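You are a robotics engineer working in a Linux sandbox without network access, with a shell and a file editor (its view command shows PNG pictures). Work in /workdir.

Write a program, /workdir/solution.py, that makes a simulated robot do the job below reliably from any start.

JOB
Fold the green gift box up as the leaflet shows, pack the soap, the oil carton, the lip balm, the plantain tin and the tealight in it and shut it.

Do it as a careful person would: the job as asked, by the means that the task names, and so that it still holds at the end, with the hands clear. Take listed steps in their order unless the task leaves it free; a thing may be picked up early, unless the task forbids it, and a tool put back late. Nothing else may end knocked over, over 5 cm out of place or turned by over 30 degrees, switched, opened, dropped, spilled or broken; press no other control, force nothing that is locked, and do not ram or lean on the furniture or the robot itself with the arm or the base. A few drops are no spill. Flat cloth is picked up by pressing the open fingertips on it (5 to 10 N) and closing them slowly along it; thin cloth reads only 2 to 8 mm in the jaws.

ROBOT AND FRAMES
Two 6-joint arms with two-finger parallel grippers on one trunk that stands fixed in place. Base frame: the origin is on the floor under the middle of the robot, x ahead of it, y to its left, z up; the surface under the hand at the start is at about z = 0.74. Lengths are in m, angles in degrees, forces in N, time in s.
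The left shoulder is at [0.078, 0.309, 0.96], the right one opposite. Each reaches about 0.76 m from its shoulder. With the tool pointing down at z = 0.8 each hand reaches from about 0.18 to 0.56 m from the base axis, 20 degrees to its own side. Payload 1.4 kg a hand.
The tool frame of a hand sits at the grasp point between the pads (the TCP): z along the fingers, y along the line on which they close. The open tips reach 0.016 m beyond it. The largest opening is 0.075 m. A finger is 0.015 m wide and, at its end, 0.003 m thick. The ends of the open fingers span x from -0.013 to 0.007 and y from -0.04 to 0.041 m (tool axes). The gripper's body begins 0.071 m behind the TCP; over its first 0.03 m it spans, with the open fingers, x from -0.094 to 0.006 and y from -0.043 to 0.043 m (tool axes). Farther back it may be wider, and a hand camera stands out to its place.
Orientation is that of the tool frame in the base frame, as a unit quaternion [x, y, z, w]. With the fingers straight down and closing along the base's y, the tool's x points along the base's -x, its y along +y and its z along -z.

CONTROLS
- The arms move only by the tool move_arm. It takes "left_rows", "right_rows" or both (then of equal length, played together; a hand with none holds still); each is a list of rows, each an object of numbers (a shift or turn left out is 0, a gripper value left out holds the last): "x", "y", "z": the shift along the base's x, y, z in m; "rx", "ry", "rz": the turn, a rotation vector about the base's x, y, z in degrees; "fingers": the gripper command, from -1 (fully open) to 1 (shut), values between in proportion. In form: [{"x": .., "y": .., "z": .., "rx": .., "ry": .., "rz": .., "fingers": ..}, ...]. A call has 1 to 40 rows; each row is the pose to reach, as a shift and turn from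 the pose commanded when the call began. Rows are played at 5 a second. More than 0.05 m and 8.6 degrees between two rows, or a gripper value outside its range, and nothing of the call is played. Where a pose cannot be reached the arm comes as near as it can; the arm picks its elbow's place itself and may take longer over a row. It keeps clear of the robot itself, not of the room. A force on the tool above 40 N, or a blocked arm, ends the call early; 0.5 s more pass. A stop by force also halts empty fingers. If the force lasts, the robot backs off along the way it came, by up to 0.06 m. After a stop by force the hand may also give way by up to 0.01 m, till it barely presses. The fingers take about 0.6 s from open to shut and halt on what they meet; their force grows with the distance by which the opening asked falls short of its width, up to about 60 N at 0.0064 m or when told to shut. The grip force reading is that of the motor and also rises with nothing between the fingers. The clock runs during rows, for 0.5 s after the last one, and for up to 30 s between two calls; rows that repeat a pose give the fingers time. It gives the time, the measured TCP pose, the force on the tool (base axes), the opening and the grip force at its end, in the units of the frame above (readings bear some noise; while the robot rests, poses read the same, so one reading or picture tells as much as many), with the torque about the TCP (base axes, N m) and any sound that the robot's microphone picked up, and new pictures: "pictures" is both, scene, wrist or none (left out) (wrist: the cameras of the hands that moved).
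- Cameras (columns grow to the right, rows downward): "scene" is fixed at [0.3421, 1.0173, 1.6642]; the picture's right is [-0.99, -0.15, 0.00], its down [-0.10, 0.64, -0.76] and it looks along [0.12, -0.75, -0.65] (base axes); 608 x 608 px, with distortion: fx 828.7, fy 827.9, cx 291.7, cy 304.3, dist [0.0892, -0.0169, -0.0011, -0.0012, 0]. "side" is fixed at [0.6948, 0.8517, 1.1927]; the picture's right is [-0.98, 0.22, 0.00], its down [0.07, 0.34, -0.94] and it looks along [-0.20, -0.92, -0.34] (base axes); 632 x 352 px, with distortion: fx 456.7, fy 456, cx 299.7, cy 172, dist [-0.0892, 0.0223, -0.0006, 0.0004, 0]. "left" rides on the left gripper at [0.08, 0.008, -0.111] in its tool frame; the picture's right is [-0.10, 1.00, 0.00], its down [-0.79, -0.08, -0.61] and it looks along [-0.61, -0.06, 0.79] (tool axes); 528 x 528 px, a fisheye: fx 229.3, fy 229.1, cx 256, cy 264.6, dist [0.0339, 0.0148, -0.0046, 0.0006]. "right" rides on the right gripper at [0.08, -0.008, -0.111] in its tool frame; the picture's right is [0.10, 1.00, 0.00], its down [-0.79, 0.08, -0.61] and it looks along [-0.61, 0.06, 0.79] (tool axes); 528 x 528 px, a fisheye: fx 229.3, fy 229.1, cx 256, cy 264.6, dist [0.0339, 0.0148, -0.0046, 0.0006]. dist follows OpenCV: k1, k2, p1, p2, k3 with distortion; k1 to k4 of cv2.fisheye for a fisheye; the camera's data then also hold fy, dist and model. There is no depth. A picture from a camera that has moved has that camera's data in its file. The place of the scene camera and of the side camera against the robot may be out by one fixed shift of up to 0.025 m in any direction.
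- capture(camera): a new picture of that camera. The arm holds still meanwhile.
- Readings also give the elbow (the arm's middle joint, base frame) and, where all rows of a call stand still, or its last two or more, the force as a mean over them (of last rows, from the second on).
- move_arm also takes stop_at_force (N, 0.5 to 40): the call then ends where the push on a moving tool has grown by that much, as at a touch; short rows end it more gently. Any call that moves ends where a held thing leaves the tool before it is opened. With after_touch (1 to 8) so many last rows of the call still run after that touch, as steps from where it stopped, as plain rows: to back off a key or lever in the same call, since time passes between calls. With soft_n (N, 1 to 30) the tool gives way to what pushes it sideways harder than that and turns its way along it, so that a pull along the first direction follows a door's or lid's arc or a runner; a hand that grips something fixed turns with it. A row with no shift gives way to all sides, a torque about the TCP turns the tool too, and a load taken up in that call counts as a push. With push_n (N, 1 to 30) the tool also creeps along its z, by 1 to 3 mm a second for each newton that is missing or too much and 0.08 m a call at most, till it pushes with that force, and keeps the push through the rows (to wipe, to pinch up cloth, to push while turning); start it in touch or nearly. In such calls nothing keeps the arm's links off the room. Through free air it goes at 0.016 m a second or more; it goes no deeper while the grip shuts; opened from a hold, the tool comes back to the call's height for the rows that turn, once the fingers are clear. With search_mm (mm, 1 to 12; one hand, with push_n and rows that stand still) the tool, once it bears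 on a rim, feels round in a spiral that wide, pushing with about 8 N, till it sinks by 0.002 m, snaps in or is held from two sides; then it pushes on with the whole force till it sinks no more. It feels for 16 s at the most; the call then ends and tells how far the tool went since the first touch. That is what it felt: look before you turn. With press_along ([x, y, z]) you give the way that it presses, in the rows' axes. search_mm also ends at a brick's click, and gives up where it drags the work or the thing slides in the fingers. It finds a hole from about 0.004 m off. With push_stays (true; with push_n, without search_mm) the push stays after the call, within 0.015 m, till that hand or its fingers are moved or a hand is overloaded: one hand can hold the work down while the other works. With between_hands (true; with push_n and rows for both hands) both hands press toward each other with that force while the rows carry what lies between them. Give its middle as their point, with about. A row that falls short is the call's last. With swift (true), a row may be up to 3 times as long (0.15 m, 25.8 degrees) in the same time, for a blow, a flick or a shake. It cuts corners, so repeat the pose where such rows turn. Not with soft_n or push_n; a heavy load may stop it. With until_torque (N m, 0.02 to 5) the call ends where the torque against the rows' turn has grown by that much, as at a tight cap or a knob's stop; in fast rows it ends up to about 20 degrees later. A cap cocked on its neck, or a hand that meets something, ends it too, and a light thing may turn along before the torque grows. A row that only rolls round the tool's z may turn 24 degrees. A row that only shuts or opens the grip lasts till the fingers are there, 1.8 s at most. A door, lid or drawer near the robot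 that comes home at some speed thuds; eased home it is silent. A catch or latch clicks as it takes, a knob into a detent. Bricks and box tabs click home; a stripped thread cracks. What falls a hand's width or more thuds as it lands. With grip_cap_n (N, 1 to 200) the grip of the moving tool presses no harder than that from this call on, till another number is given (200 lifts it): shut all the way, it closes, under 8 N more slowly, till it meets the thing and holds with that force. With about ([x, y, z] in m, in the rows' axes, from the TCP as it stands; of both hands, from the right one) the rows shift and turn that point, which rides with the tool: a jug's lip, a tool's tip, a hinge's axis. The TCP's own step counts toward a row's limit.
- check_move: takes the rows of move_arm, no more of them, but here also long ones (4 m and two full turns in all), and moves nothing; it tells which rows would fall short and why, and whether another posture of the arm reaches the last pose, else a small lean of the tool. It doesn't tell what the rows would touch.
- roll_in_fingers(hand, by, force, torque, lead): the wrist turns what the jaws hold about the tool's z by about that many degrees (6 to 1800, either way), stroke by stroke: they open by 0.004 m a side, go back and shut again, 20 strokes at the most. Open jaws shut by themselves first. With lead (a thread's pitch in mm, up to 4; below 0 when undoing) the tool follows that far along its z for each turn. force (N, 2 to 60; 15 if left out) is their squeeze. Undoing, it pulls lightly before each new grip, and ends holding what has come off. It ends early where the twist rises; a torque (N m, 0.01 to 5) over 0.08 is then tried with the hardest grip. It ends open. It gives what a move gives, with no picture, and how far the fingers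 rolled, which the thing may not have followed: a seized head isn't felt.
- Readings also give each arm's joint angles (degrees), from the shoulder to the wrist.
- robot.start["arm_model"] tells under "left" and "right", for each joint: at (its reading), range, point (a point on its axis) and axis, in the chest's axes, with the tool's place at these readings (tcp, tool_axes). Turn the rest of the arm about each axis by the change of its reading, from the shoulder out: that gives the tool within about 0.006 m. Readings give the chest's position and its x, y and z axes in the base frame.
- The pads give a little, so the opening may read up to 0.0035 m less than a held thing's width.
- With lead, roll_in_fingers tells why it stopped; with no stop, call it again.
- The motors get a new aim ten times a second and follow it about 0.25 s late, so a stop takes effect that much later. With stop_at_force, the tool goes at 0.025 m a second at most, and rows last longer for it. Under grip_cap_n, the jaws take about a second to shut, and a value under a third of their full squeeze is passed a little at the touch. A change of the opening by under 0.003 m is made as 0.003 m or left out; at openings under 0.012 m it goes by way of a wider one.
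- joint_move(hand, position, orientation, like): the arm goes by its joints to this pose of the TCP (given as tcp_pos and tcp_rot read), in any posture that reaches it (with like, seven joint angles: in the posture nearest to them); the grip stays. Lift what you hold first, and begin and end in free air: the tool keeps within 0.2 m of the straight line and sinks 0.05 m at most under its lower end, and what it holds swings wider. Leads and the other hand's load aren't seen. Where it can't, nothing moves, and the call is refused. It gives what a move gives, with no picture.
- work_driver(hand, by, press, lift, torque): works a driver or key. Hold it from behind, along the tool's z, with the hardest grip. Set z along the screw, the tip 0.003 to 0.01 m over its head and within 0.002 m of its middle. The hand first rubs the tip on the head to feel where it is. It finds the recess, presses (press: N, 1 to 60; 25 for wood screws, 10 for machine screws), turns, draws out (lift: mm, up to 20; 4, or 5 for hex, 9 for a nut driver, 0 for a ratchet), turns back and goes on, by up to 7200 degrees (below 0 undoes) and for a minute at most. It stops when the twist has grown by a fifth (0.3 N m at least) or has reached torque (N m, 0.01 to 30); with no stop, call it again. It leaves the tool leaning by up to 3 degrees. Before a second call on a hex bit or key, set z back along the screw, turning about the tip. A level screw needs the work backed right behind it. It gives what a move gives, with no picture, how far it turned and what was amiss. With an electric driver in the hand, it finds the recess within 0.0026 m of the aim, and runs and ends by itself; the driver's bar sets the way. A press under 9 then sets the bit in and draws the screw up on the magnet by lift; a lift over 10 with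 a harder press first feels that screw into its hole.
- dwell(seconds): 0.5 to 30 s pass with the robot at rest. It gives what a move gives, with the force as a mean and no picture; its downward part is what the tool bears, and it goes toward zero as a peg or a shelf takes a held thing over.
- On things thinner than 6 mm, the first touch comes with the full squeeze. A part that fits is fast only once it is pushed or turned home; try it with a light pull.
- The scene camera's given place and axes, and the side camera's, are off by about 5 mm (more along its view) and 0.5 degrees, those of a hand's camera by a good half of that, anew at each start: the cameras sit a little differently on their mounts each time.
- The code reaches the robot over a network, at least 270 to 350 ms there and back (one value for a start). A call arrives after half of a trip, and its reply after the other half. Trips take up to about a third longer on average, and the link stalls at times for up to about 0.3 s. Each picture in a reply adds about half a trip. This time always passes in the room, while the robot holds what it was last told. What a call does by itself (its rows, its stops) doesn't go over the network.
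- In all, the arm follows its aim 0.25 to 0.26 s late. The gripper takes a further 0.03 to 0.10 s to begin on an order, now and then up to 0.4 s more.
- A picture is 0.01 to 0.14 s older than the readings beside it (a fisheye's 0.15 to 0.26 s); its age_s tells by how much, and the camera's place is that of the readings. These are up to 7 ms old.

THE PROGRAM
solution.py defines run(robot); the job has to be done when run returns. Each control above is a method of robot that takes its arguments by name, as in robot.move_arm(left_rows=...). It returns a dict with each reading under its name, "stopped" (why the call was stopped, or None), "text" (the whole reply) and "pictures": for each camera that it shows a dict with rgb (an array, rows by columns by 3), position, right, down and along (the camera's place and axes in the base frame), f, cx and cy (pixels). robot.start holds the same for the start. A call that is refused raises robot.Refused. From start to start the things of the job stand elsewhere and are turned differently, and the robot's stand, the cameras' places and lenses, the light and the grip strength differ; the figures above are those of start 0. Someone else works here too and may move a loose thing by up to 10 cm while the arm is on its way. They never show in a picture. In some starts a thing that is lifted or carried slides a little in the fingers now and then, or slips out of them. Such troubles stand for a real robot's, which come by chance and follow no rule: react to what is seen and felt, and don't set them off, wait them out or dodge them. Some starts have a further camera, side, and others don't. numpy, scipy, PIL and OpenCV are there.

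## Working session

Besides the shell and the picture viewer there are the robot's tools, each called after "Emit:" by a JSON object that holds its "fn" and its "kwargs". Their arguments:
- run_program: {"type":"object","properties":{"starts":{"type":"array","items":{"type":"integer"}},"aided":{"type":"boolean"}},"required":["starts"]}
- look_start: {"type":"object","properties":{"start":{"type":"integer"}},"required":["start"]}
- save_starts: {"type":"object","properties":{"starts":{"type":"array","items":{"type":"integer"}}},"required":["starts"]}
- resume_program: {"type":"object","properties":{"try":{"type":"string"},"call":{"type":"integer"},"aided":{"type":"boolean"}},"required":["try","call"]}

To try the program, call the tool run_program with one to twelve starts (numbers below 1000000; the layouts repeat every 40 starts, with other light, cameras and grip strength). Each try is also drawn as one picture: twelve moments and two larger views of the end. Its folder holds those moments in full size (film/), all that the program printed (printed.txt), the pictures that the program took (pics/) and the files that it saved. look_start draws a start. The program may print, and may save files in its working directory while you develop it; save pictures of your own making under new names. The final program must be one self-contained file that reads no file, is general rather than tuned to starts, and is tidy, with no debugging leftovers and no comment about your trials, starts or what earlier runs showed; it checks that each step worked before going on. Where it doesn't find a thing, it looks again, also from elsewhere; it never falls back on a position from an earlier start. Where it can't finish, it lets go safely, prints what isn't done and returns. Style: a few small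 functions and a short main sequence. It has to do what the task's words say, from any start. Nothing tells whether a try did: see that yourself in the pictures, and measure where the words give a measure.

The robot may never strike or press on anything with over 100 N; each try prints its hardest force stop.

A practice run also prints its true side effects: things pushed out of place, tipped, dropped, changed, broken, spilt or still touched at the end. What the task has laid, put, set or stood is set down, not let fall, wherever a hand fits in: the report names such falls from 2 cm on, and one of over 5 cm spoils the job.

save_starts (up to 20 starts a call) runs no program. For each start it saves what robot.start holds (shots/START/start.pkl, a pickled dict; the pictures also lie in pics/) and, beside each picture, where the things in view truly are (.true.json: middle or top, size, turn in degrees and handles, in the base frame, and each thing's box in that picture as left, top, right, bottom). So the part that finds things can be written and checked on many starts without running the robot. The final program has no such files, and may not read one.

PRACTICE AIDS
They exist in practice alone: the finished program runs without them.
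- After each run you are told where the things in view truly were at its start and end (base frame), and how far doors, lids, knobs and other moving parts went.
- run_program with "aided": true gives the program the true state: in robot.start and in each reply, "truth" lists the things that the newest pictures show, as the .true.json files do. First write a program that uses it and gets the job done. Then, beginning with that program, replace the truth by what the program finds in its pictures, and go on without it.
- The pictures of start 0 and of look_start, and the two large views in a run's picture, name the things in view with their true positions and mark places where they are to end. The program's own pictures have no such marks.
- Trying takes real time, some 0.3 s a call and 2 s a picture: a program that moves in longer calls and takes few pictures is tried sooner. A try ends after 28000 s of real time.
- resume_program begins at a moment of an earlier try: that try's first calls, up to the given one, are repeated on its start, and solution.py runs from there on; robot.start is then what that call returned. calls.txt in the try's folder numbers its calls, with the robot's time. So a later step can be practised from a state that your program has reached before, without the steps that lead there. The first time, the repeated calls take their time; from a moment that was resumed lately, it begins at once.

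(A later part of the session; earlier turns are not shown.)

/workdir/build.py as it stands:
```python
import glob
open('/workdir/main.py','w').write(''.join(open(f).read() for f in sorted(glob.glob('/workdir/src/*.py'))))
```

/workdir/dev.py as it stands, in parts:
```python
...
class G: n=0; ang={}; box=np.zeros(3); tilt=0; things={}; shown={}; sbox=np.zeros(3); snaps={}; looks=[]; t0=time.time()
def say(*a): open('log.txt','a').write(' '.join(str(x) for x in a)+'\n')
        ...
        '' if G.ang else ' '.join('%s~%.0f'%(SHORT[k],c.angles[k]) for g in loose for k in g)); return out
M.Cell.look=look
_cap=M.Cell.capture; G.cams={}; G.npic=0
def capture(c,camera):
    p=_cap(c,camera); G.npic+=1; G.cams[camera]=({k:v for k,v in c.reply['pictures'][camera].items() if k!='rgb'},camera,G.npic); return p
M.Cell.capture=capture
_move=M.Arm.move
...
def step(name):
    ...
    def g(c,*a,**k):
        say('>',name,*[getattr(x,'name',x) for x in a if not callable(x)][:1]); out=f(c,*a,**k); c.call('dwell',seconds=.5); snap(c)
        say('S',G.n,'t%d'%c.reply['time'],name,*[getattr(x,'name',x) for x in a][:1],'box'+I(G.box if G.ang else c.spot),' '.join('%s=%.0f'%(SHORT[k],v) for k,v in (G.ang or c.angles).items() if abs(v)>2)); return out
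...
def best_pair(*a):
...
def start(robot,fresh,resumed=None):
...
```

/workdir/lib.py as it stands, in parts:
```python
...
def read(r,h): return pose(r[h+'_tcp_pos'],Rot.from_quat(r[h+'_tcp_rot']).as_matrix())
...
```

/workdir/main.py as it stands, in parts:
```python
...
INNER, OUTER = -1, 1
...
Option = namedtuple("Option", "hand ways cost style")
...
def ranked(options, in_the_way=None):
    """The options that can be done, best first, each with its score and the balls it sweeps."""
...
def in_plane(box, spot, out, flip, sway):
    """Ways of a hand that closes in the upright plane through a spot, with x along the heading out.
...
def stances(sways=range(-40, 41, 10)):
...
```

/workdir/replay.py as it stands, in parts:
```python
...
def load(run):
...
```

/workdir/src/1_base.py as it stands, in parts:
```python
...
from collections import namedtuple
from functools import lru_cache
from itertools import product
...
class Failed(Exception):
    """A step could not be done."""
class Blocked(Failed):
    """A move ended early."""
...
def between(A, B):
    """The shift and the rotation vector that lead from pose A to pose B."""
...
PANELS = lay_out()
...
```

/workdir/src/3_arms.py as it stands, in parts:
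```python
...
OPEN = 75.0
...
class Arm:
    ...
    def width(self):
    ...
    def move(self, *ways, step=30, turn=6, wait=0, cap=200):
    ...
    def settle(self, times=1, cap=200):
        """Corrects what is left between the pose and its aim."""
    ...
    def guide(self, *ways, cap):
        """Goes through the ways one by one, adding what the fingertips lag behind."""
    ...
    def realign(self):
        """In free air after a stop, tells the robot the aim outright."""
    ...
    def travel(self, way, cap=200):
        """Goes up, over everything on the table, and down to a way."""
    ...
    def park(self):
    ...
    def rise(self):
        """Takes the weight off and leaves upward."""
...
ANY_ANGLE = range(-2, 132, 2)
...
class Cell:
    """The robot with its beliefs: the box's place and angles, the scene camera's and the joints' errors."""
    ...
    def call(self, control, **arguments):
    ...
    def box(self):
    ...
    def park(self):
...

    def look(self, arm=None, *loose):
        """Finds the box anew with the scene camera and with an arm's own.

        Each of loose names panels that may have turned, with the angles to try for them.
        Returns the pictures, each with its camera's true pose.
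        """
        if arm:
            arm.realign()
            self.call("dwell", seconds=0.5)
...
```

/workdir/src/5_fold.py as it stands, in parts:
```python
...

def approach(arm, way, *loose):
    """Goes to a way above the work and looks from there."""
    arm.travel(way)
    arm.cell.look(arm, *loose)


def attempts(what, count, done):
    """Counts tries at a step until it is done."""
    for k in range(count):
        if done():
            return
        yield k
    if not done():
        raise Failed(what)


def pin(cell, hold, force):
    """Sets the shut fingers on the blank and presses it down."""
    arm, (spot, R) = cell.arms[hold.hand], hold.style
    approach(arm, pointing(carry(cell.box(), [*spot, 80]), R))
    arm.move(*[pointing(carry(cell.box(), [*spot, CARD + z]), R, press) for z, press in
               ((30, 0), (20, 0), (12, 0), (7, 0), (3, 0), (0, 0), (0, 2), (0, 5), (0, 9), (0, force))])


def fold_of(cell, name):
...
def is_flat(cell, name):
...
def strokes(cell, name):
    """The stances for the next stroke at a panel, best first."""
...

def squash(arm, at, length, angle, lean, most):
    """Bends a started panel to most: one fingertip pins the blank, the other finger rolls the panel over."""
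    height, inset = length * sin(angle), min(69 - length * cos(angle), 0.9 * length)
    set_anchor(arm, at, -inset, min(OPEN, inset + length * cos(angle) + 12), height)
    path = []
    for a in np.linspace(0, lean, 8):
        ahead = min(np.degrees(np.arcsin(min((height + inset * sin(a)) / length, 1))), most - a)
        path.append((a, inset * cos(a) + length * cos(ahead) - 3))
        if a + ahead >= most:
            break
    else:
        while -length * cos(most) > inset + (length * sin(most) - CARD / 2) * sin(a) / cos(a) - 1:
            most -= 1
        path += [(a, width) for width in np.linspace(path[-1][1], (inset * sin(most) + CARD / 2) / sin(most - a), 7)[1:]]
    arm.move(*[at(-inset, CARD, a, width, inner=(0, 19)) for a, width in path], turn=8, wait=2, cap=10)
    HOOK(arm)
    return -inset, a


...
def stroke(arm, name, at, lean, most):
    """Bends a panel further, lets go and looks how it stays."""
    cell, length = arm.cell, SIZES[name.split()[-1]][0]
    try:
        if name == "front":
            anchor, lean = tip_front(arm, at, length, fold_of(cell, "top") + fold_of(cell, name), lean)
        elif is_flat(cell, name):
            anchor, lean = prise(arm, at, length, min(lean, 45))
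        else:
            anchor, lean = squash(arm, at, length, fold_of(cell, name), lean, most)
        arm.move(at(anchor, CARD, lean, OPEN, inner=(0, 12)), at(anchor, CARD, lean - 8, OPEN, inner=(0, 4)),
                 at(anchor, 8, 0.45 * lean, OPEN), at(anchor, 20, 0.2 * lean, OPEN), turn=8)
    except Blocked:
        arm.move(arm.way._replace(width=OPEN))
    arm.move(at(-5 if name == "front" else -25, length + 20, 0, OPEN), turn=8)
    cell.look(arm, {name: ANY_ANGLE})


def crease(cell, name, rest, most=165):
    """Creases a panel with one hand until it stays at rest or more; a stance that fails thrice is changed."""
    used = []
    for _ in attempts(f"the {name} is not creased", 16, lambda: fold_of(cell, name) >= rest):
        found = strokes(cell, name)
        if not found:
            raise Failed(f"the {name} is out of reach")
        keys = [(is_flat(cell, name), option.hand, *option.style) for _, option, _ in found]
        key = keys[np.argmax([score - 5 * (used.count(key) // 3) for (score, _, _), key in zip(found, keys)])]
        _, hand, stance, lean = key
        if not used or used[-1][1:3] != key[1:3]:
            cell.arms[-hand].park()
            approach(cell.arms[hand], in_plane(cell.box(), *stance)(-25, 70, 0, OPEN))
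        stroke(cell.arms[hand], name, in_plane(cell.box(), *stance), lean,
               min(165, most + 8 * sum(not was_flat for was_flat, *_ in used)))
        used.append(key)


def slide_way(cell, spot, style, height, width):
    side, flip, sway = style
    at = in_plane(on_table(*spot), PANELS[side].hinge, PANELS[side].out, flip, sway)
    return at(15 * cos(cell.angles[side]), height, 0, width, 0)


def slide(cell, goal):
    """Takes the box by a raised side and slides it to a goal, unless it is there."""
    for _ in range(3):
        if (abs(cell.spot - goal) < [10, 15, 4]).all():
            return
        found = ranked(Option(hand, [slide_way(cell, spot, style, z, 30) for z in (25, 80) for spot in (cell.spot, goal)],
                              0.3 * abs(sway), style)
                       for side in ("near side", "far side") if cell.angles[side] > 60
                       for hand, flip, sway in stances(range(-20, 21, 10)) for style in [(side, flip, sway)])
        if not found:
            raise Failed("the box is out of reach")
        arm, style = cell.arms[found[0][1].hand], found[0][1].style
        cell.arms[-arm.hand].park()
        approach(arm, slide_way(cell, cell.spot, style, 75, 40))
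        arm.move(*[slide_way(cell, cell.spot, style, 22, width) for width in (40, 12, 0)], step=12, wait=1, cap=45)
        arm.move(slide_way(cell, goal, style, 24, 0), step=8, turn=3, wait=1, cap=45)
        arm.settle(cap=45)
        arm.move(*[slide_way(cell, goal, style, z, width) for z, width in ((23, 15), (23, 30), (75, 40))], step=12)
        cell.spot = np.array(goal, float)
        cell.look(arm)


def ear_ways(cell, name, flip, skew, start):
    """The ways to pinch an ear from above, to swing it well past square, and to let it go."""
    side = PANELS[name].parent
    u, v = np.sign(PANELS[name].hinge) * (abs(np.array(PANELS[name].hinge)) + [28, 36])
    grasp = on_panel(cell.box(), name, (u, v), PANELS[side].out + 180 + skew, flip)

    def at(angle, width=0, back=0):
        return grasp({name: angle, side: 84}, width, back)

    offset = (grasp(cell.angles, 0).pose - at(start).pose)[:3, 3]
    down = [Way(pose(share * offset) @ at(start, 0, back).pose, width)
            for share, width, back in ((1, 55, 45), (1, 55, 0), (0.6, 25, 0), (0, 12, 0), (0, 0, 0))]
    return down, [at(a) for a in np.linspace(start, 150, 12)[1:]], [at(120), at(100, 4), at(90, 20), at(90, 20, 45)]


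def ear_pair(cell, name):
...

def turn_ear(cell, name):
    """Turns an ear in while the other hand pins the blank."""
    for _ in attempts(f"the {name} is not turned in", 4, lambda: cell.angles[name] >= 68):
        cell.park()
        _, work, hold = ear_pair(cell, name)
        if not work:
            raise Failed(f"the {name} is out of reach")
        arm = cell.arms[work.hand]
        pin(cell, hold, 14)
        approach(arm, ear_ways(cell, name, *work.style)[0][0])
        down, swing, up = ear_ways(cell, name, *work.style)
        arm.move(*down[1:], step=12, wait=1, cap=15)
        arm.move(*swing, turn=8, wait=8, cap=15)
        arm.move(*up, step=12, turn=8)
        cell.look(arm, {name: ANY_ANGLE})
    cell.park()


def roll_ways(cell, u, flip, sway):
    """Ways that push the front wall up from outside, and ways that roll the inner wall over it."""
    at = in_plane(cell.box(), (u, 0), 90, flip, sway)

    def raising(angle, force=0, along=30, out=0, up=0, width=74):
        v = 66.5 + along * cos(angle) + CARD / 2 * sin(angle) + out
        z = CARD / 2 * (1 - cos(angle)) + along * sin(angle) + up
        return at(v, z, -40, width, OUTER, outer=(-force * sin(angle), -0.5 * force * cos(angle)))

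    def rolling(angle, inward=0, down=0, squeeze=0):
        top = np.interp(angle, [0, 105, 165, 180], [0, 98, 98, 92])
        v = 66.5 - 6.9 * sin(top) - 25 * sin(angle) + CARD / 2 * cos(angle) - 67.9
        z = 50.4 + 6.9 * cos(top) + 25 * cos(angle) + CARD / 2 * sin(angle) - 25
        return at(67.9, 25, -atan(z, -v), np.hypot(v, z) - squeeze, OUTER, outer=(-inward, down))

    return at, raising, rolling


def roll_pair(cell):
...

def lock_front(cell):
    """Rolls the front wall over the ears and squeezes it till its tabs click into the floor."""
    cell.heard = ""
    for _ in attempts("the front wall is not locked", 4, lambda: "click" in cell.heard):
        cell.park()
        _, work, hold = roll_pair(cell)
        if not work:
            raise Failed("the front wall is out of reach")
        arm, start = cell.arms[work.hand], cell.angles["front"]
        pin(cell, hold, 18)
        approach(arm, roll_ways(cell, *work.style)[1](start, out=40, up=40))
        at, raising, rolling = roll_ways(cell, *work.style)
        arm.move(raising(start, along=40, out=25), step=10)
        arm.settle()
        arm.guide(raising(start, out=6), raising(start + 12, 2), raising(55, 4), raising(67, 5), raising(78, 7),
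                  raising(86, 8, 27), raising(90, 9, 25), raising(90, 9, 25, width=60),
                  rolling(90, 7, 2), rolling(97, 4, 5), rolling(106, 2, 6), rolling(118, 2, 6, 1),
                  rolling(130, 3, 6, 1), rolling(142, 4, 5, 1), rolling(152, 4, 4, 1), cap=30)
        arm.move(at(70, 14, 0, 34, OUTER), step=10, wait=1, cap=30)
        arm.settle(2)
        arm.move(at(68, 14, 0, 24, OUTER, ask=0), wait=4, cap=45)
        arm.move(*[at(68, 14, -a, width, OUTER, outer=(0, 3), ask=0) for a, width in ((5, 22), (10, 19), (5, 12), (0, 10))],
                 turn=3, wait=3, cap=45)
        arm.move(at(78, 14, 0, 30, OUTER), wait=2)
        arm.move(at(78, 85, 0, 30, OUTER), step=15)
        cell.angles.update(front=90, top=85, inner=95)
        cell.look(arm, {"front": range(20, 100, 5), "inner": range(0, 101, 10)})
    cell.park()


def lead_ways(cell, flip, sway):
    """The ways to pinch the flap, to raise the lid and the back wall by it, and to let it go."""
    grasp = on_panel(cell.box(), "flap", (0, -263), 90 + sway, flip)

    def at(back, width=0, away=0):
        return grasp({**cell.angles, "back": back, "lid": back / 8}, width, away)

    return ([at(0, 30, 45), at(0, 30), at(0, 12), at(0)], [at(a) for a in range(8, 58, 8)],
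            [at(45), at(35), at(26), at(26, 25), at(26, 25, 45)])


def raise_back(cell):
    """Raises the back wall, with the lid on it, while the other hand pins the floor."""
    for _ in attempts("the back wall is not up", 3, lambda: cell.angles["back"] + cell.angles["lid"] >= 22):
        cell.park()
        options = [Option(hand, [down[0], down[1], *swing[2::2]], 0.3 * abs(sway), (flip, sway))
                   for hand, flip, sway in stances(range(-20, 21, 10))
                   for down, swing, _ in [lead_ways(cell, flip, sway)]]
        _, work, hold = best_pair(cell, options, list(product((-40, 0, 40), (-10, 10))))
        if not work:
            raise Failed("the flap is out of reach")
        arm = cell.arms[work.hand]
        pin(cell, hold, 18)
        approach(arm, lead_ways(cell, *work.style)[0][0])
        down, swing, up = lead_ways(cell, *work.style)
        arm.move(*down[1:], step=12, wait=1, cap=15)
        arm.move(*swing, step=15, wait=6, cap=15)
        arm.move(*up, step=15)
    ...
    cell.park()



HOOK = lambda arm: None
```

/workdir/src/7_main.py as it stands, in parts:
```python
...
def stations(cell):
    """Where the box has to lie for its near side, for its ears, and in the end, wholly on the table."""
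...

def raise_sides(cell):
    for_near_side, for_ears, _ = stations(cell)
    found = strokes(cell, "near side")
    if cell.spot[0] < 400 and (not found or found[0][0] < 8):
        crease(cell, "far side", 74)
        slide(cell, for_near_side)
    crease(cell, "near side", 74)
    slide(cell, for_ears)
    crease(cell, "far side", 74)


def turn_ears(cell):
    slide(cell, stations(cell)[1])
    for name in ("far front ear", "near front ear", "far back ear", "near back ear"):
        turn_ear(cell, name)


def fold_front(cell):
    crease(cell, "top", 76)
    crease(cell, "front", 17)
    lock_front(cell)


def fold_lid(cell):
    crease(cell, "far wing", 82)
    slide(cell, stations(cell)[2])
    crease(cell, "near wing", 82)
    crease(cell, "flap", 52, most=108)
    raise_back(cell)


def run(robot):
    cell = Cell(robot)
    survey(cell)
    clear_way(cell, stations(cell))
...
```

Emit:
{"fn": "resume_program", "kwargs": {"try": "071_start28", "call": 164, "aided": true}}

```text
start 28: the program ran to its end; ended at 491 s after 64 calls; force stops 3, the hardest at 40 N; side effects: none; picture: runs/073_start28/film.png
truly, at the start (base frame, m): green gift box middle [0.413, -0.029, 0.741], turned 174.0 degrees; soap middle [0.339, 0.358, 0.75], turned 12.0 degrees; green gift box inside top [0.413, -0.031, 0.743], turned 174.0 degrees; oil carton middle [0.376, -0.43, 0.751], turned -76.0 degrees; lip balm middle [0.392, -0.36, 0.751], turned -109.0 degrees; plantain tin middle [0.314, 0.284, 0.749], turned 90.0 degrees; tealight middle [0.443, 0.277, 0.748], turned -121.0 degrees; green gift box lid middle [0.395, -0.205, 0.741], turned to -0.0 degrees (shut 90.0, open 0.0); green gift box back wall middle [0.404, -0.12, 0.741],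 turned to -0.0 degrees (shut 90.0, open 0.0); green gift box right lid wing middle [0.28, -0.196, 0.741], turned to 0.0 degrees (shut 90.0, open 0.0); green gift box right back ear middle [0.279, -0.106, 0.741], turned to 0.0 degrees (shut 90.0, open 0.0); green gift box inner wall middle [0.428, 0.117, 0.741], turned to -0.0 degrees (shut 90.0, open 0.0); green gift box lid flap middle [0.387, -0.286, 0.741], turned to 0.0 degrees (shut 90.0, open 0.0); green gift box right front ear middle [0.297, 0.076, 0.741], turned to -0.0 degrees (shut 90.0, open 0.0); green gift box wall top middle [0.425, 0.09, 0.741], turned to -0.0 degrees (shut 90.0, open 0.0); green gift box front wall middle [0.422, 0.062, 0.741], turned to -0.0 degrees (shut 90.0, open 0.0)
truly, at the end (base frame, m): green gift box middle [0.375, -0.004, 0.741], turned 179.0 degrees; soap middle [0.339, 0.358, 0.75], turned 12.0 degrees; green gift box inside top [0.375, -0.005, 0.743], turned 179.0 degrees; oil carton middle [0.376, -0.43, 0.751], turned -76.0 degrees; lip balm middle [0.392, -0.36, 0.751], turned -109.0 degrees; plantain tin middle [0.314, 0.284, 0.749], turned 90.0 degrees; tealight middle [0.443, 0.277, 0.748], turned -121.0 degrees; green gift box right side middle [0.271, -0.003, 0.766], turned to 83.5 degrees (shut 90.0, open 0.0); green gift box right back ear middle [0.27, -0.093, 0.766], turned to 0.5 degrees (shut 90.0, open 0.0); green gift box right front ear middle [0.272, 0.09, 0.766], turned to 0.2 degrees (shut 90.0, open 0.0); green gift box back wall middle [0.374, -0.095, 0.742], turned to 0.1 degrees (shut 90.0, open 0.0); green gift box right lid wing middle [0.258, -0.183, 0.742], turned to 0.1 degrees (shut 90.0, open 0.0); green gift box front wall middle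 [0.376, 0.088, 0.742], turned to 0.3 degrees (shut 90.0, open 0.0); green gift box lid middle [0.373, -0.181, 0.742], turned to -0.1 degrees (shut 90.0, open 0.0); green gift box wall top middle [0.376, 0.115, 0.742], turned to -0.1 degrees (shut 90.0, open 0.0); green gift box left side middle [0.474, -0.005, 0.766], turned to 95.2 degrees (shut 90.0, open 0.0)
truly, parts that move: green gift box lid turns from 90 (shut) to 0 (open) degrees: -0 at the start, -0.2 to 0.1 on the way, -0.1 at the end; green gift box back wall turns from 90 (shut) to 0 (open) degrees: -0 at the start, -0.1 to 0.9 on the way, 0.1 at the end; green gift box right lid wing turns from 90 (shut) to 0 (open) degrees: 0 at the start, 0 to 0.2 on the way, 0.1 at the end; green gift box right back ear turns from 90 (shut) to 0 (open) degrees: 0 at the start, -12.1 to 0.5 on the way, 0.5 at the end; green gift box inner wall turns from 90 (shut) to 0 (open) degrees: -0 at the start, -0.1 to -0 on the way, -0.1 at the end; green gift box lid flap turns from 90 (shut) to 0 (open) degrees: 0 at the start, 0 to 0 on the way, 0 at the end; green gift box right front ear turns from 90 (shut) to 0 (open) degrees: -0 at the start, -12.1 to 0.2 on the way, 0.2 at the end; green gift box wall top turns from 90 (shut) to 0 (open) degrees: -0 at the start, -0.2 to -0 on the way, -0.1 at the end
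```

```bash
cd /workdir; W=130 python3 lg.py 'squash|^[DKXw]|box\(|stroke<one|f l|f r' | sed 's/err.*BAD/BAD/'
```

```text
== 073_start28
m 165 t332 move<travel l (-114 5 66) e(0 -5 4) w75 g0 box(365 -2 0) ns=77 fs=76 
m 172 t346 move<squash l (-81 11 8) e(17 -11 -0) w14 g3 ns=140 nfe=-12 nbe=-11 ffe=-5 
D 140.3 75.5 
D 140.4 75.5 
L 179 stroke<one l [214, 180] d[0.8 -0.3 -0.4] err [-0.5 0.3 0.5 1.4 -2. 3.1] 
K near side l lean45 sway20 78->84 
m 187 t391 move<squash l (61 20 8) e(2 0 0) w21 g8 fs=148 ffe=-30 fbe=-30 
m 188 t393 move<f l (60 20 6) e(4 -0 2) w15 g5 fs=158 ffe=-66 fbe=-66 
D fbe=-68 83.4 157.8 
D ffe=-69 83.4 157.8 
m 191 t400 move<stroke l (108 15 29) e(-13 5 -3) w75 g0 box(372 -5 0) fs=92 ffe=-36 fbe=-36 
L 195 stroke<one l [200, 103] d[-0.3 -0.3 -0.8] BAD fs:84/92 ffe:-1/-36 fbe:-5/-36 
K far side l lean45 sway10 77->84 
m 204 t432 move<squash r (60 -21 2) e(3 1 6) w16 g8 fs=160 ffe=-74 fbe=-74 
m 205 t434 move<f r (60 -21 2) e(3 1 6) w16 g8 
D 83.3 159.7 
D box(374 -4 0) 83.3 159.7 
m 208 t455 move<stroke r (109 -16 30) e(-13 -3 -4) w75 g0 box(376 -3 -1) fs=96 ffe=-43 fbe=-43 
L 212 stroke<one r [212, 102] d[0.4 0.2 -0.] BAD fs:130/96 ffe:-1/-43 fbe:-2/-43 
K far side r lean45 sway10 83->130 
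m 219 t474 move<set_anchor r (-91 -24 2) e(2 4 1) w59 g0 box(376 -3 0) 
m 220 t478 move<squash r (-81 -32 10) e(17 11 -2) w12 g3 box(375 -4 -1) ns=140 nfe=-11 nbe=-11 
m 221 t480 move<f r (-81 -32 10) e(17 11 -2) w12 g2 
D 139.9 95.2 
D 139.9 95.2 
L 228 stroke<one r [245, 96] d[-0.1 0.3 -0.] BAD fs:137/95 ffe:-3/-43 fbe:-2/-43 
K near side r lean45 sway20 84->85 
wall 581 
```

```bash
cd /workdir; python3 - <<'E'
def sub(f,a,b,n=1):
    s=open(f).read(); assert s.count(a)>=1,(f,a); open(f,'w').write(s.replace(a,b) if n==0 else s.replace(a,b,n))
F='src/5_fold.py'
s=open(F).read().replace('\nHOOK = lambda arm: None\n',''); open(F,'w').write(s)
sub(F,'''    HOOK(arm)
''','''    arm.cell.call("dwell", seconds=hold)
''')
sub(F,'def squash(arm, at, length, angle, lean, most):','def squash(arm, at, length, angle, lean, most, hold):')
sub(F,'squash(arm, at, length, fold_of(cell, name), lean, most)','squash(arm, at, length, fold_of(cell, name), lean, most,\n                                  0.5 if name == "flap" or fold_of(cell, name) < 30 else 10)')
sub(F,'''    cell.look(arm, {name: ANY_ANGLE})


def crease''','''    cell.look(arm, {name: ANY_ANGLE}, *[{ear: range(-30, 7, 3)} for ear in PANELS if PANELS[ear].parent == name and "ear" in ear.split()])


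def crease''')
sub(F,'''    """Goes to a way above the work and looks from there."""
    arm.travel(way)
    arm.cell.look(arm, *loose)
''','''    """Goes to a way above the work and looks from there whether the box is still where it was."""
    planned = arm.cell.spot
    arm.travel(way)
    arm.cell.look(arm)
    if (abs(arm.cell.spot - planned) > [25, 25, 8]).any():
        raise Blocked("the box has moved")
''')
sub(F,'def approach(arm, way, *loose):','def approach(arm, way):')
s=open(F).read()
a=s.index('def attempts('); b=s.index('def pin(')
s=s[:a]+'''def until(done, tries, complaint):
    """Makes a step repeat till it is done. After a mishap the hands back off first."""
    def repeated(step):
        def run_step(cell, *what):
            for cell.tries in range(tries):
                if done(cell, *what):
                    return
                try:
                    step(cell, *what)
                except Blocked:
                    cell.back_off()
            if not done(cell, *what):
                raise Failed(complaint.format(*what))
        return run_step
    return repeated


def attempts(what, count, done):
    """Counts tries at a step until it is done."""
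    for k in range(count):
        if done():
            return
        yield k
    if not done():
        raise Failed(what)


'''.replace('cell.tries','_')+s[b:]
a=s.index('def crease('); b=s.index('def slide_way(')
s=s[:a]+'''def crease(cell, name, rest, station, most=165):
    """Creases a panel with one hand until it stays at rest or more; a stance that fails thrice is changed."""
    used = []

    @until(lambda cell: fold_of(cell, name) >= rest, 18, f"the {name} is not creased")
    def next_stroke(cell):
        found, before = strokes(cell, name), cell.spot
        if handles(cell) and (not found or found[0][0] < 18):
            slide(cell, station)
            found = strokes(cell, name)
        if not found:
            raise Failed(f"the {name} is out of reach")
        keys = [(is_flat(cell, name), option.hand, *option.style) for _, option, _ in found]
        key = keys[np.argmax([score - 5 * (used.count(key) // 3) for (score, _, _), key in zip(found, keys)])]
        arm, stance, lean = cell.arms[key[1]], *key[2:]
        above = in_plane(cell.box(), *stance)(-25, 70, 0, OPEN)
        if (abs(between(arm.way.pose, above.pose)) > [40, 40, 40, 5, 5, 8]).any():
            cell.arms[-arm.hand].park()
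            approach(arm, above)
        used.append(key)
        stroke(arm, name, in_plane(cell.box(), *stance), lean,
               min(165, most + 8 * sum(not was_flat for was_flat, *_ in used[:-1])))

    next_stroke(cell)


def handles(cell):
    return [side for side in ("near side", "far side") if cell.angles[side] > 55]


'''.replace('found, before = strokes(cell, name), cell.spot','found = strokes(cell, name)')+s[b:]
a=s.index('def slide(cell'); b=s.index('def ear_ways(')
s=s[:a]+'''@until(lambda cell, goal: (abs(cell.spot - goal) < [10, 15, 4]).all(), 5, "the box cannot be slid into reach")
def slide(cell, goal):
    """Takes the box by a raised side and slides it to a goal."""
    found = ranked(Option(hand, [slide_way(cell, spot, style, z, 30) for z in (25, 80) for spot in (cell.spot, goal)],
                          0.3 * abs(sway), style)
                   for side in handles(cell)
                   for hand, flip, sway in stances(range(-20, 21, 10)) for style in [(side, flip, sway)])
    if not found:
        raise Failed("the box is out of reach")
    arm, style = cell.arms[found[0][1].hand], found[0][1].style
    cell.arms[-arm.hand].park()
    approach(arm, slide_way(cell, cell.spot, style, 75, 40))
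    arm.move(*[slide_way(cell, cell.spot, style, 22, width) for width in (40, 12, 0)], step=12, wait=1, cap=45)
    arm.move(slide_way(cell, goal, style, 24, 0), step=8, turn=3, wait=1, cap=45)
    arm.settle(cap=45)
    arm.move(*[slide_way(cell, goal, style, z, width) for z, width in ((23, 15), (23, 30), (75, 40))], step=12)
    cell.spot = np.array(goal, float)
    cell.look(arm)


'''+s[b:]
a=s.index('def turn_ear('); b=s.index('def roll_ways(')
s=s[:a]+'''def work_with_hold(cell, pair, force, what):
    """Pins the blank for the best of some pairs. Returns the working arm and its style."""
    cell.park()
    _, work, hold = pair
    if not work:
        raise Failed(f"the {what} is out of reach")
    pin(cell, hold, force)
    return cell.arms[work.hand], work.style


@until(lambda cell, name, station: cell.angles[name] >= 68, 4, "the {} is not turned in")
def turn_ear(cell, name, station):
    """Turns an ear in while the other hand pins the blank."""
    slide(cell, station)
    arm, style = work_with_hold(cell, ear_pair(cell, name), 14, name)
    approach(arm, ear_ways(cell, name, *style)[0][0])
    down, swing, up = ear_ways(cell, name, *style)
    arm.move(*down[1:], step=12, wait=1, cap=15)
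    arm.move(*swing, turn=8, wait=8, cap=15)
    held = arm.width() > 1.2
    arm.move(*up, step=12, turn=8)
    cell.look(arm, {name: range(74, 91, 2) if held else ANY_ANGLE})
    cell.park()


'''+s[b:]
a=s.index('def lock_front('); b=s.index('def lead_ways(')
s=s[:a]+'''@until(lambda cell: cell.angles["inner"] > 70, 4, "the front wall is not locked")
def lock_front(cell):
    """Rolls the front wall over the ears and squeezes it till its tabs click into the floor."""
    arm, style = work_with_hold(cell, roll_pair(cell), 18, "front wall")
    start, cell.heard = cell.angles["front"], ""
    approach(arm, roll_ways(cell, *style)[1](start, out=40, up=40))
    at, raising, rolling = roll_ways(cell, *style)
    arm.move(raising(start, along=40, out=25), step=10)
    arm.settle()
    arm.guide(raising(start, out=6), raising(start + 12, 2), raising(55, 4), raising(67, 5), raising(76, 6),
              raising(83, 7, 27), raising(87, 7, 25), raising(89, 7, 25, width=60),
              rolling(90, 6, 2), rolling(97, 4, 5), rolling(106, 2, 6), rolling(118, 2, 6, 1),
              rolling(130, 3, 6, 1), rolling(142, 4, 5, 1), rolling(152, 4, 4, 1), cap=30)
    arm.move(at(70, 14, 0, 34, OUTER), step=10, wait=1, cap=30)
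    arm.settle(2)
    arm.move(at(68, 14, 0, 24, OUTER, ask=0), wait=4, cap=45)
    arm.move(*[at(68, 14, -a, width, OUTER, outer=(0, 3), ask=0) for a, width in ((5, 22), (10, 19), (5, 12), (0, 10))],
             turn=3, wait=3, cap=45)
    arm.move(at(78, 14, 0, 30, OUTER), wait=2)
    arm.move(at(78, 85, 0, 30, OUTER), step=15)
    if "click" in cell.heard:
        cell.angles.update(front=90, top=85, inner=95)
        cell.look(arm)
    else:
        cell.angles.update(top=65, inner=40)
        cell.look(arm, {"front": range(20, 100, 5), "inner": range(0, 61, 10)})
    cell.park()


'''+s[b:]
a=s.index('def raise_back(')
s=s[:a]+'''def lead_pair(cell):
    options = [Option(hand, [down[0], down[1], *swing[2::2]], 0.3 * abs(sway), (flip, sway))
               for hand, flip, sway in stances(range(-20, 21, 10)) for down, swing, _ in [lead_ways(cell, flip, sway)]]
    return best_pair(cell, options, list(product((-40, 0, 40), (-10, 10))))


@until(lambda cell: cell.angles["back"] + cell.angles["lid"] >= 22, 3, "the back wall is not up")
def raise_back(cell):
    """Raises the back wall, with the lid on it, while the other hand pins the floor."""
    arm, style = work_with_hold(cell, lead_pair(cell), 18, "flap")
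    approach(arm, lead_ways(cell, *style)[0][0])
    down, swing, up = lead_ways(cell, *style)
    arm.move(*down[1:], step=12, wait=1, cap=15)
    arm.move(*swing, step=15, wait=6, cap=15)
    arm.move(*up, step=15)
    cell.look(arm, {"back": range(0, 61, 4), "lid": range(-8, 41, 4)}, {"flap": ANY_ANGLE})
    cell.park()
'''
open(F,'w').write(s)
sub('src/3_arms.py','''    def look(self, arm=None, *loose):''','''    def back_off(self):
        """Lets go with both hands, clears the work and looks."""
        for arm in sorted(self.arms.values(), key=lambda arm: arm.way.load.any()):
            for _ in range(3):
                with suppress(Blocked):
                    arm.move(arm.way._replace(width=min(OPEN, arm.width() + 15) * (not arm.way.load.any())))
                    arm.rise()
                    break
            arm.realign()
        self.park()
        self.look()

    def look(self, arm=None, *loose):''')
sub('src/1_base.py','from functools','from contextlib import suppress\nfrom functools')
F='src/7_main.py'; s=open(F).read(); a=s.index('def raise_sides'); b=s.index('def run(')
s=s[:a]+'''def raise_sides(cell):
    for_near_side, for_ears, _ = stations(cell)
    found = strokes(cell, "near side")
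    if cell.spot[0] < 400 and (not found or found[0][0] < 8):
        crease(cell, "far side", 58, for_ears)
    crease(cell, "near side", 81, for_near_side)
    slide(cell, for_ears)
    crease(cell, "far side", 81, for_ears)


def turn_ears(cell):
    for name in ("far front ear", "near front ear", "far back ear", "near back ear"):
        turn_ear(cell, name, stations(cell)[1])


def fold_front(cell):
    crease(cell, "top", 76, stations(cell)[1])
    crease(cell, "front", 17, stations(cell)[1])
    lock_front(cell)


def fold_lid(cell):
    _, for_ears, final = stations(cell)
    crease(cell, "far wing", 84, for_ears)
    slide(cell, final)
    crease(cell, "near wing", 84, final)
    crease(cell, "flap", 52, final, most=108)
    raise_back(cell)


'''+s[b:]
open(F,'w').write(s)
sub('dev.py',"""        say('>',name,*[getattr(x,'name',x) for x in a if not callable(x)][:1]); out=f(c,*a,**k); c.call""","""        n=G.n; out=f(c,*a,**k)
        if G.n==n: return out
        c.call""")
sub('dev.py',"M.Cell.look=look","""M.Cell.look=look
_back=M.Cell.back_off
def back_off(c): say('B',G.n,traceback.format_exc()[-120:].replace('\\n','|')); _back(c)
M.Cell.back_off=back_off""")
E
python3 build.py; python3 -c "import main"; cat > solution.py <<'E'
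import sys; sys.path.insert(0,'/workdir')
import dev, main as M, numpy as np
def run(robot): dev.start(robot,M.run)
E
```

```text
(no output)
```

Emit:
{"fn": "run_program", "kwargs": {"starts": [34,24], "aided": true}}

```text
start 34: the program ran to its end; ended at 1461 s after 671 calls; force stops 3, the hardest at 40 N; side effects: none; picture: runs/074_start34/film.png
truly, at the start (base frame, m): green gift box middle [0.405, 0.019, 0.741], turned 167.0 degrees; soap middle [0.338, 0.381, 0.75], turned -9.0 degrees; green gift box inside top [0.405, 0.017, 0.743], turned 167.0 degrees; oil carton middle [0.383, -0.374, 0.751], turned -83.0 degrees; lip balm middle [0.336, -0.292, 0.751], turned 177.0 degrees; plantain tin middle [0.372, 0.285, 0.749], turned -25.0 degrees; tealight middle [0.435, 0.294, 0.748], turned -90.0 degrees; green gift box right back ear middle [0.262, -0.04, 0.741], turned to 0.0 degrees (shut 90.0, open 0.0); green gift box right lid wing middle [0.251, -0.13, 0.741], turned to 0.0 degrees (shut 90.0, open 0.0); green gift box right front ear middle [0.304, 0.138, 0.741], turned to -0.0 degrees (shut 90.0, open 0.0); green gift box back wall middle [0.384, -0.07, 0.741], turned to -0.0 degrees (shut 90.0, open 0.0); green gift box right side middle [0.282, 0.048, 0.741], turned to 0.0 degrees (shut 90.0, open 0.0); green gift box lid middle [0.364, -0.154, 0.741], turned to 0.0 degrees (shut 90.0, open 0.0); green gift box wall top middle [0.433, 0.134, 0.741], turned to -0.0 degrees (shut 90.0, open 0.0); green gift box front wall middle [0.426, 0.107, 0.741], turned to -0.0 degrees (shut 90.0, open 0.0); green gift box inner wall middle [0.439, 0.161, 0.741], turned to 0.0 degrees (shut 90.0, open 0.0)
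truly, at the end (base frame, m): green gift box middle [0.402, 0.037, 0.742], turned 180.0 degrees; soap middle [0.338, 0.381, 0.75], turned -9.0 degrees; green gift box inside top [0.402, 0.036, 0.743], turned 180.0 degrees; oil carton middle [0.383, -0.374, 0.751], turned -83.0 degrees; lip balm middle [0.293, -0.359, 0.751], turned 178.0 degrees; plantain tin middle [0.372, 0.285, 0.749], turned -25.0 degrees; tealight middle [0.435, 0.294, 0.748], turned -90.0 degrees; green gift box lid flap middle [0.402, -0.209, 0.76], turned to 66.0 degrees (shut 90.0, open 0.0); lid middle [0.13, 0.76, 0.974], turned -140.0 degrees; lavender oil bottle middle [0.13, 0.76, 0.94], turned -140.0 degrees; green gift box right lid wing middle [0.303, -0.143, 0.76], turned to 84.5 degrees (shut 90.0, open 0.0); green gift box right front ear middle [0.329, 0.101, 0.766], turned to 89.6 degrees (shut 90.0, open 0.0); green gift box lid middle [0.402, -0.14, 0.741], turned to 0.0 degrees (shut 90.0, open 0.0); desk fan middle [0.391, 0.825, 1.099], turned -176.0 degrees; green gift box wall top middle [0.402, 0.101, 0.791], turned to 86.5 degrees (shut 90.0, open 0.0); green gift box front wall middle [0.402, 0.104, 0.766], turned to 89.4 degrees (shut 90.0, open 0.0)
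truly, parts that move: green gift box right back ear turns from 90 (shut) to 0 (open) degrees: 0 at the start, -7.5 to 149 on the way, 80.2 at the end; green gift box right lid wing turns from 90 (shut) to 0 (open) degrees: 0 at the start, 0 to 141.9 on the way, 84.5 at the end; green gift box right front ear turns from 90 (shut) to 0 (open) degrees: -0 at the start, -7.6 to 149.9 on the way, 89.6 at the end; green gift box back wall turns from 90 (shut) to 0 (open) degrees: -0 at the start, -0.8 to 12.6 on the way, -0 at the end; green gift box right side turns from 90 (shut) to 0 (open) degrees: 0 at the start, 0 to 138.2 on the way, 89.1 at the end; green gift box lid turns from 90 (shut) to 0 (open) degrees: 0 at the start, -0.3 to 0.6 on the way, 0 at the end; green gift box wall top turns from 90 (shut) to 0 (open) degrees: -0 at the start, -0.6 to 155.7 on the way, 86.5 at the end; green gift box front wall turns from 90 (shut) to 0 (open) degrees: -0 at the start, -1.2 to 91.8 on the way, 89.4 at the end

start 24: the program ran to its end; ended at 1186 s after 549 calls; force stops 0; side effects: none; picture: runs/074_start24/film.png
truly, at the start (base frame, m): green gift box middle [0.398, -0.106, 0.741], turned 156.0 degrees; soap middle [0.339, 0.307, 0.75], turned -7.0 degrees; green gift box inside top [0.397, -0.107, 0.743], turned 156.0 degrees; oil carton middle [0.38, -0.518, 0.751], turned 153.0 degrees; lip balm middle [0.389, -0.411, 0.751], turned -65.0 degrees; plantain tin middle [0.345, 0.199, 0.749], turned 168.0 degrees; tealight middle [0.458, 0.235, 0.748], turned -103.0 degrees; green gift box lid middle [0.325, -0.267, 0.741], turned to -0.0 degrees (shut 90.0, open 0.0); green gift box back wall middle [0.361, -0.189, 0.741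], turned to -0.0 degrees (shut 90.0, open 0.0); green gift box left lid wing middle [0.429, -0.317, 0.741], turned to 0.0 degrees (shut 90.0, open 0.0); green gift box lid flap middle [0.292, -0.342, 0.741], turned to 0.0 degrees (shut 90.0, open 0.0); green gift box right front ear middle [0.321, 0.03, 0.741], turned to -0.0 degrees (shut 90.0, open 0.0); green gift box left back ear middle [0.476, -0.24, 0.741], turned to 0.0 degrees (shut 90.0, open 0.0); green gift box right lid wing middle [0.219, -0.222, 0.741], turned to 0.0 degrees (shut 90.0, open 0.0); green gift box right back ear middle [0.246, -0.137, 0.741], turned to 0.0 degrees (shut 90.0, open 0.0); green gift box right side middle [0.283, -0.054, 0.741], turned to 0.0 degrees (shut 90.0, open 0.0)
truly, at the end (base frame, m): green gift box middle [0.413, 0.027, 0.741], turned -176.0 degrees; soap middle [0.339, 0.307, 0.75], turned -7.0 degrees; green gift box inside top [0.413, 0.025, 0.743], turned -176.0 degrees; oil carton middle [0.38, -0.518, 0.751], turned 153.0 degrees; lip balm middle [0.389, -0.411, 0.751], turned -65.0 degrees; plantain tin middle [0.276, 0.23, 0.749], turned 170.0 degrees; tealight middle [0.458, 0.235, 0.748], turned -103.0 degrees; green gift box lid flap middle [0.433, -0.23, 0.756], turned to 0.1 degrees (shut 90.0, open 0.0); green gift box right lid wing middle [0.312, -0.161, 0.751], turned to 0.5 degrees (shut 90.0, open 0.0); green gift box wall top middle [0.406, 0.123, 0.784], turned to 44.9 degrees (shut 90.0, open 0.0); green gift box lid middle [0.427, -0.149, 0.751], turned to -1.3 degrees (shut 90.0, open 0.0); green gift box inner wall middle [0.408, 0.099, 0.793], turned to 67.3 degrees (shut 90.0, open 0.0); green gift box right front ear middle [0.333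, 0.088, 0.769], turned to 82.8 degrees (shut 90.0, open 0.0); green gift box front wall middle [0.407, 0.108, 0.761], turned to 52.3 degrees (shut 90.0, open 0.0)
truly, parts that move: green gift box lid turns from 90 (shut) to 0 (open) degrees: -0 at the start, -1.3 to 0.8 on the way, -1.3 at the end; green gift box back wall turns from 90 (shut) to 0 (open) degrees: -0 at the start, -1.1 to 22.1 on the way, 5.4 at the end; green gift box left lid wing turns from 90 (shut) to 0 (open) degrees: 0 at the start, 0 to 0.3 on the way, 0.2 at the end; green gift box lid flap turns from 90 (shut) to 0 (open) degrees: 0 at the start, 0 to 0.1 on the way, 0.1 at the end; green gift box right front ear turns from 90 (shut) to 0 (open) degrees: -0 at the start, -13.7 to 150.3 on the way, 82.8 at the end; green gift box left back ear turns from 90 (shut) to 0 (open) degrees: 0 at the start, -10.4 to 149.1 on the way, 80.4 at the end; green gift box right lid wing turns from 90 (shut) to 0 (open) degrees: 0 at the start, 0 to 0.7 on the way, 0.5 at the end; green gift box right back ear turns from 90 (shut) to 0 (open) degrees: 0 at the start, -13.7 to 149.2 on the way, 81.3 at the end
```

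```bash
cd /workdir; W=200 python3 lg.py '^[SKPXBw]|heard|STOP'
```

```text
== 074_start24
S 13 t22 survey box(398 -106 -24) 
S 38 t69 clear_way [array([420, 0, 0]), array([370, 0, 0]), array([400, 0, 0])] box(398 -106 -24) 
K near side r lean45 sway0 0->1 
K near side r lean45 sway0 1->6 
K near side r lean45 sway0 6->6 
K near side r lean45 sway0 6->23 
K near side r lean45 sway10 23->68 
K near side r lean45 sway10 68->85 
S 108 t235 crease near side box(396 -111 -23) ns=84 
S 121 t264 slide [370 0 0] box(371 3 0) ns=84 
K far side l lean45 sway20 -0->3 
K far side l lean45 sway30 3->11 
m 157 t337 move<squash l (106 15 24) e(-22 6 -17) w43 g7 box(367 0 0) fs=59 STOP stopped in row 16 (left hand): the arm was bl 
K far side l lean45 sway10 10->31 
K far side l lean45 sway10 31->84 
S 174 t376 crease far side box(372 -3 0) ns=83 fs=83 
P 25 (-1, [1.0, 10.0, 0.0], (-50, -140)) 
S 196 t438 turn_ear far front ear box(374 -2 0) ns=83 fs=83 ffe=82 
P 19 (-1, [1.0, -10.0, 21.0], (50, -180)) 
S 215 t489 turn_ear near front ear box(374 -2 0) nfe=83 ns=83 fs=83 ffe=82 
P 25 (1, [-1.0, -10.0, 0.0], (-50, 140)) 
S 235 t543 turn_ear far back ear box(374 -4 -1) nfe=83 fbe=82 ns=83 fs=83 ffe=82 
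P 19 (1, [-1.0, 0.0, 31.0], (50, 140)) 
S 254 t596 turn_ear near back ear box(374 -4 -1) nfe=82 fbe=82 nbe=82 ns=82 fs=83 ffe=82 
K top l lean55 sway10 -0->0 
K top l lean55 sway10 0->1 
K top l lean55 sway10 1->0 
K top l lean55 sway20 -0->0 
K top l lean55 sway20 0->8 
K top l lean55 sway20 8->14 
m 331 t773 move<squash r (-18 126 24) e(-2 -23 -17) w46 g4 box(372 -7 0) inner=27 top=44 STOP stopped in row 16 (right hand): the arm was b 
K top r lean46 sway10 14->28 
K top r lean46 sway10 28->75 
K top r lean46 sway10 75->94 
S 358 t832 crease top box(377 -3 -1) nfe=83 fbe=81 nbe=81 ns=82 fs=82 inner=13 top=81 ffe=82 
K front r lean46 sway0 0->6 
K front r lean46 sway0 6->18 
S 384 t889 crease front box(380 -15 -1) nfe=83 fbe=81 nbe=81 ns=82 fs=82 inner=12 top=82 front=20 ffe=82 
P 25 (-1, [0, -1, 0], (0, -55)) 
P 25 (-1, [0, -1, 0], (0, -55)) 
P 25 (-1, [0, -1, 0], (0, -55)) 
m 489 t1075 move<guide l (-2 58 24) e(10 7 7) w19 g3 top=65 STOP stopped in row 2 (left hand): the held thing 
P 25 (-1, [0, -1, 0], (0, -55)) 
m 527 t1144 move<guide l (1 50 37) e(6 17 -11) w41 g0 ns=88 inner=71 top=47 STOP stopped in row 2 (left hand): the held thing 
X ~~~~^^^^^^^| File "/workdir/main.py", line 1418, in run| fold_front(cell)| ~~~~~~~~~~^^^^^^| File "/workdir/main.py", line 1400, in fold_front| lock_front(cell)| ~~~~~~~~~~^^^^^^| File "/workdir/dev
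wall 1716 
== 074_start34
S 13 t22 survey box(405 19 -13) 
S 38 t67 clear_way [array([420, 0, 0]), array([370, 0, 0]), array([400, 0, 0])] box(405 19 -13) 
K near side r lean45 sway10 0->18 
K near side r lean45 sway20 19->39 
K near side r lean45 sway20 39->84 
S 77 t158 crease near side box(413 9 -12) ns=82 
S 90 t186 slide [370 0 0] box(368 3 0) ns=82 
K far side l lean45 sway20 -0->2 
K far side l lean45 sway20 2->20 
m 122 t252 move<squash l (106 15 23) e(-24 5 -16) w42 g4 box(363 1 0) fs=72 STOP stopped in row 16 (left hand): the arm was bl 
K far side l lean45 sway10 20->40 
K far side l lean45 sway10 40->87 
S 139 t292 crease far side box(369 -4 0) ns=81 fs=84 
P 25 (-1, [1.0, 10.0, 2.0], (-50, -140)) 
S 161 t353 turn_ear far front ear box(374 0 0) ns=81 fs=83 ffe=82 
P 19 (-1, [1.0, -10.0, 23.0], (50, -180)) 
S 180 t405 turn_ear near front ear box(373 0 0) nfe=82 ns=82 fs=83 ffe=82 
P 25 (1, [-1.0, -10.0, -0.0], (-50, 140)) 
S 200 t460 turn_ear far back ear box(374 -3 -1) nfe=82 ns=82 fbe=82 fs=84 ffe=82 
P 19 (1, [-1.0, 0.0, 33.0], (50, 140)) 
S 219 t512 turn_ear near back ear box(374 -3 -1) nbe=82 nfe=82 ns=82 fbe=81 fs=84 ffe=82 
K top l lean55 sway10 -0->10 
m 239 t560 move<set_anchor r (-21 142 13) e(1 -5 -2) w75 g0 STOP stopped in row 7 (right hand): the force on t 
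K top r lean55 sway10 10->11 
K top r lean46 sway10 11->24 
K top r lean46 sway10 24->70 
K top r lean46 sway10 70->94 
S 276 t637 crease top box(380 -4 -1) nbe=81 nfe=82 ns=81 top=92 fbe=81 fs=83 ffe=82 
K front r lean46 sway0 -0->14 
S 304 t695 slide [370 0 0] box(366 1 0) nbe=81 nfe=82 ns=82 top=93 front=15 fbe=80 fs=84 ffe=82 
K front r lean46 sway0 14->25 
S 320 t734 crease front box(369 -5 -1) nbe=81 nfe=82 ns=82 top=89 front=27 fbe=80 fs=83 ffe=82 
P 25 (-1, [0, -1, 0], (0, -55)) 
m 343 t776 move<guide l (-1 51 38) e(9 3 -10) w37 g4 top=92 STOP stopped in row 2 (left hand): the held thing 
m 352 t790 settle<lock_front l (1 52 3) e(-1 1 11) w34 g0 nfe=91 top=99 inner=51 ffe=91 STOP stopped in row 2 (left hand): the force on th 
B 353 on the tool passed its limit at 40 N (the readings are from after the stop); the commanded pose is now the measured one| 
P 25 (-1, [0, -1, 0], (0, -55)) 
m 382 t847 move<guide l (-2 70 27) e(6 -36 22) w42 g1 nfe=91 back=0 top=88 inner=27 ffe=91 STOP stopped in row 2 (left hand): the held thing 
m 383 t848 after_stop<move r (-6 -37 7) e(3 -1 -4) w0 g43 front=87 STOP stopped in row 1 (left hand): the held thing 
m 388 t857 move<guide l (-2 71 23) e(6 -36 22) w37 g2 top=97 inner=30 STOP stopped in row 2 (left hand): the held thing 
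m 401 t879 move<lock_front l (2 66 76) e(-2 -3 9) w31 g0 top=86 front=87 inner=51 STOP stopped in row 5 (right hand): the force on t 
B 402 on the tool passed its limit at 40 N (the readings are from after the stop); the commanded pose is now the measured one| 
P 25 (-1, [0, -1, 0], (0, -55)) 
B 420 File "/workdir/main.py", line 885, in approach| raise Blocked("the box has moved")|main.Blocked: the box has moved| 
P 25 (-1, [0, -1, 0], (0, -55)) 
m 449 t971 move<guide l (1 75 19) e(-0 -40 27) w36 g2 nfe=89 top=85 front=87 inner=53 ffe=89 STOP stopped in row 2 (left hand): the held thing 
m 453 t978 move<guide l (0 77 15) e(0 -39 27) w28 g2 inner=63 STOP stopped in row 2 (left hand): the held thing 
m 456 t984 move<guide l (-0 79 15) e(1 -39 24) w24 g2 ns=89 top=93 inner=66 STOP stopped in row 2 (left hand): the held thing 
m 465 t1000 move<lock_front l (-5 76 10) e(5 -13 4) w30 g2 top=84 inner=95 heard: click, click 
S 475 t1020 lock_front box(392 14 1) nbe=81 nfe=90 ns=89 top=86 front=89 inner=93 fbe=80 fs=90 ffe=90 
K far wing r lean45 sway0 -0->4 
K far wing r lean45 sway0 4->12 
K far wing r lean45 sway0 11->25 
K far wing r lean45 sway0 25->52 
K far wing r lean45 sway0 52->93 
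S 534 t1158 crease far wing box(391 17 -1) nbe=80 nfe=90 ns=89 top=86 front=89 inner=93 fw=93 fbe=80 fs=89 ffe=90 
K near wing r lean45 sway0 0->18 
K near wing r lean36 sway0 18->32 
S 571 t1234 slide [400 0 0] box(398 1 0) nbe=80 nw=33 nfe=90 ns=89 top=86 front=89 inner=93 fw=92 fbe=80 fs=89 ffe=90 
K near wing r lean36 sway0 32->41 
K near wing r lean36 sway0 41->80 
K near wing r lean36 sway0 80->84 
S 611 t1347 crease near wing box(402 3 2) nbe=80 nw=85 nfe=90 ns=89 top=86 front=89 inner=93 fw=92 fbe=80 fs=89 ffe=90 
K flap r lean45 sway0 0->18 
K flap r lean45 sway0 18->37 
K flap r lean45 sway0 37->37 
K flap r lean45 sway0 37->38 
K flap r lean45 sway10 37->67 
S 670 t1457 crease flap box(402 37 0) nbe=80 nw=84 nfe=90 ns=89 top=86 front=89 inner=93 flap=66 fw=92 fbe=80 fs=89 ffe=90 
P None None 
X File "/workdir/main.py", line 896, in run_step| step(cell, *what)| ~~~~^^^^^^^^^^^^^| File "/workdir/main.py", line 1205, in raise_back| arm, style = work_with_hold(cell, lead_pair(cell), 18, "flap"
wall 2062 
```

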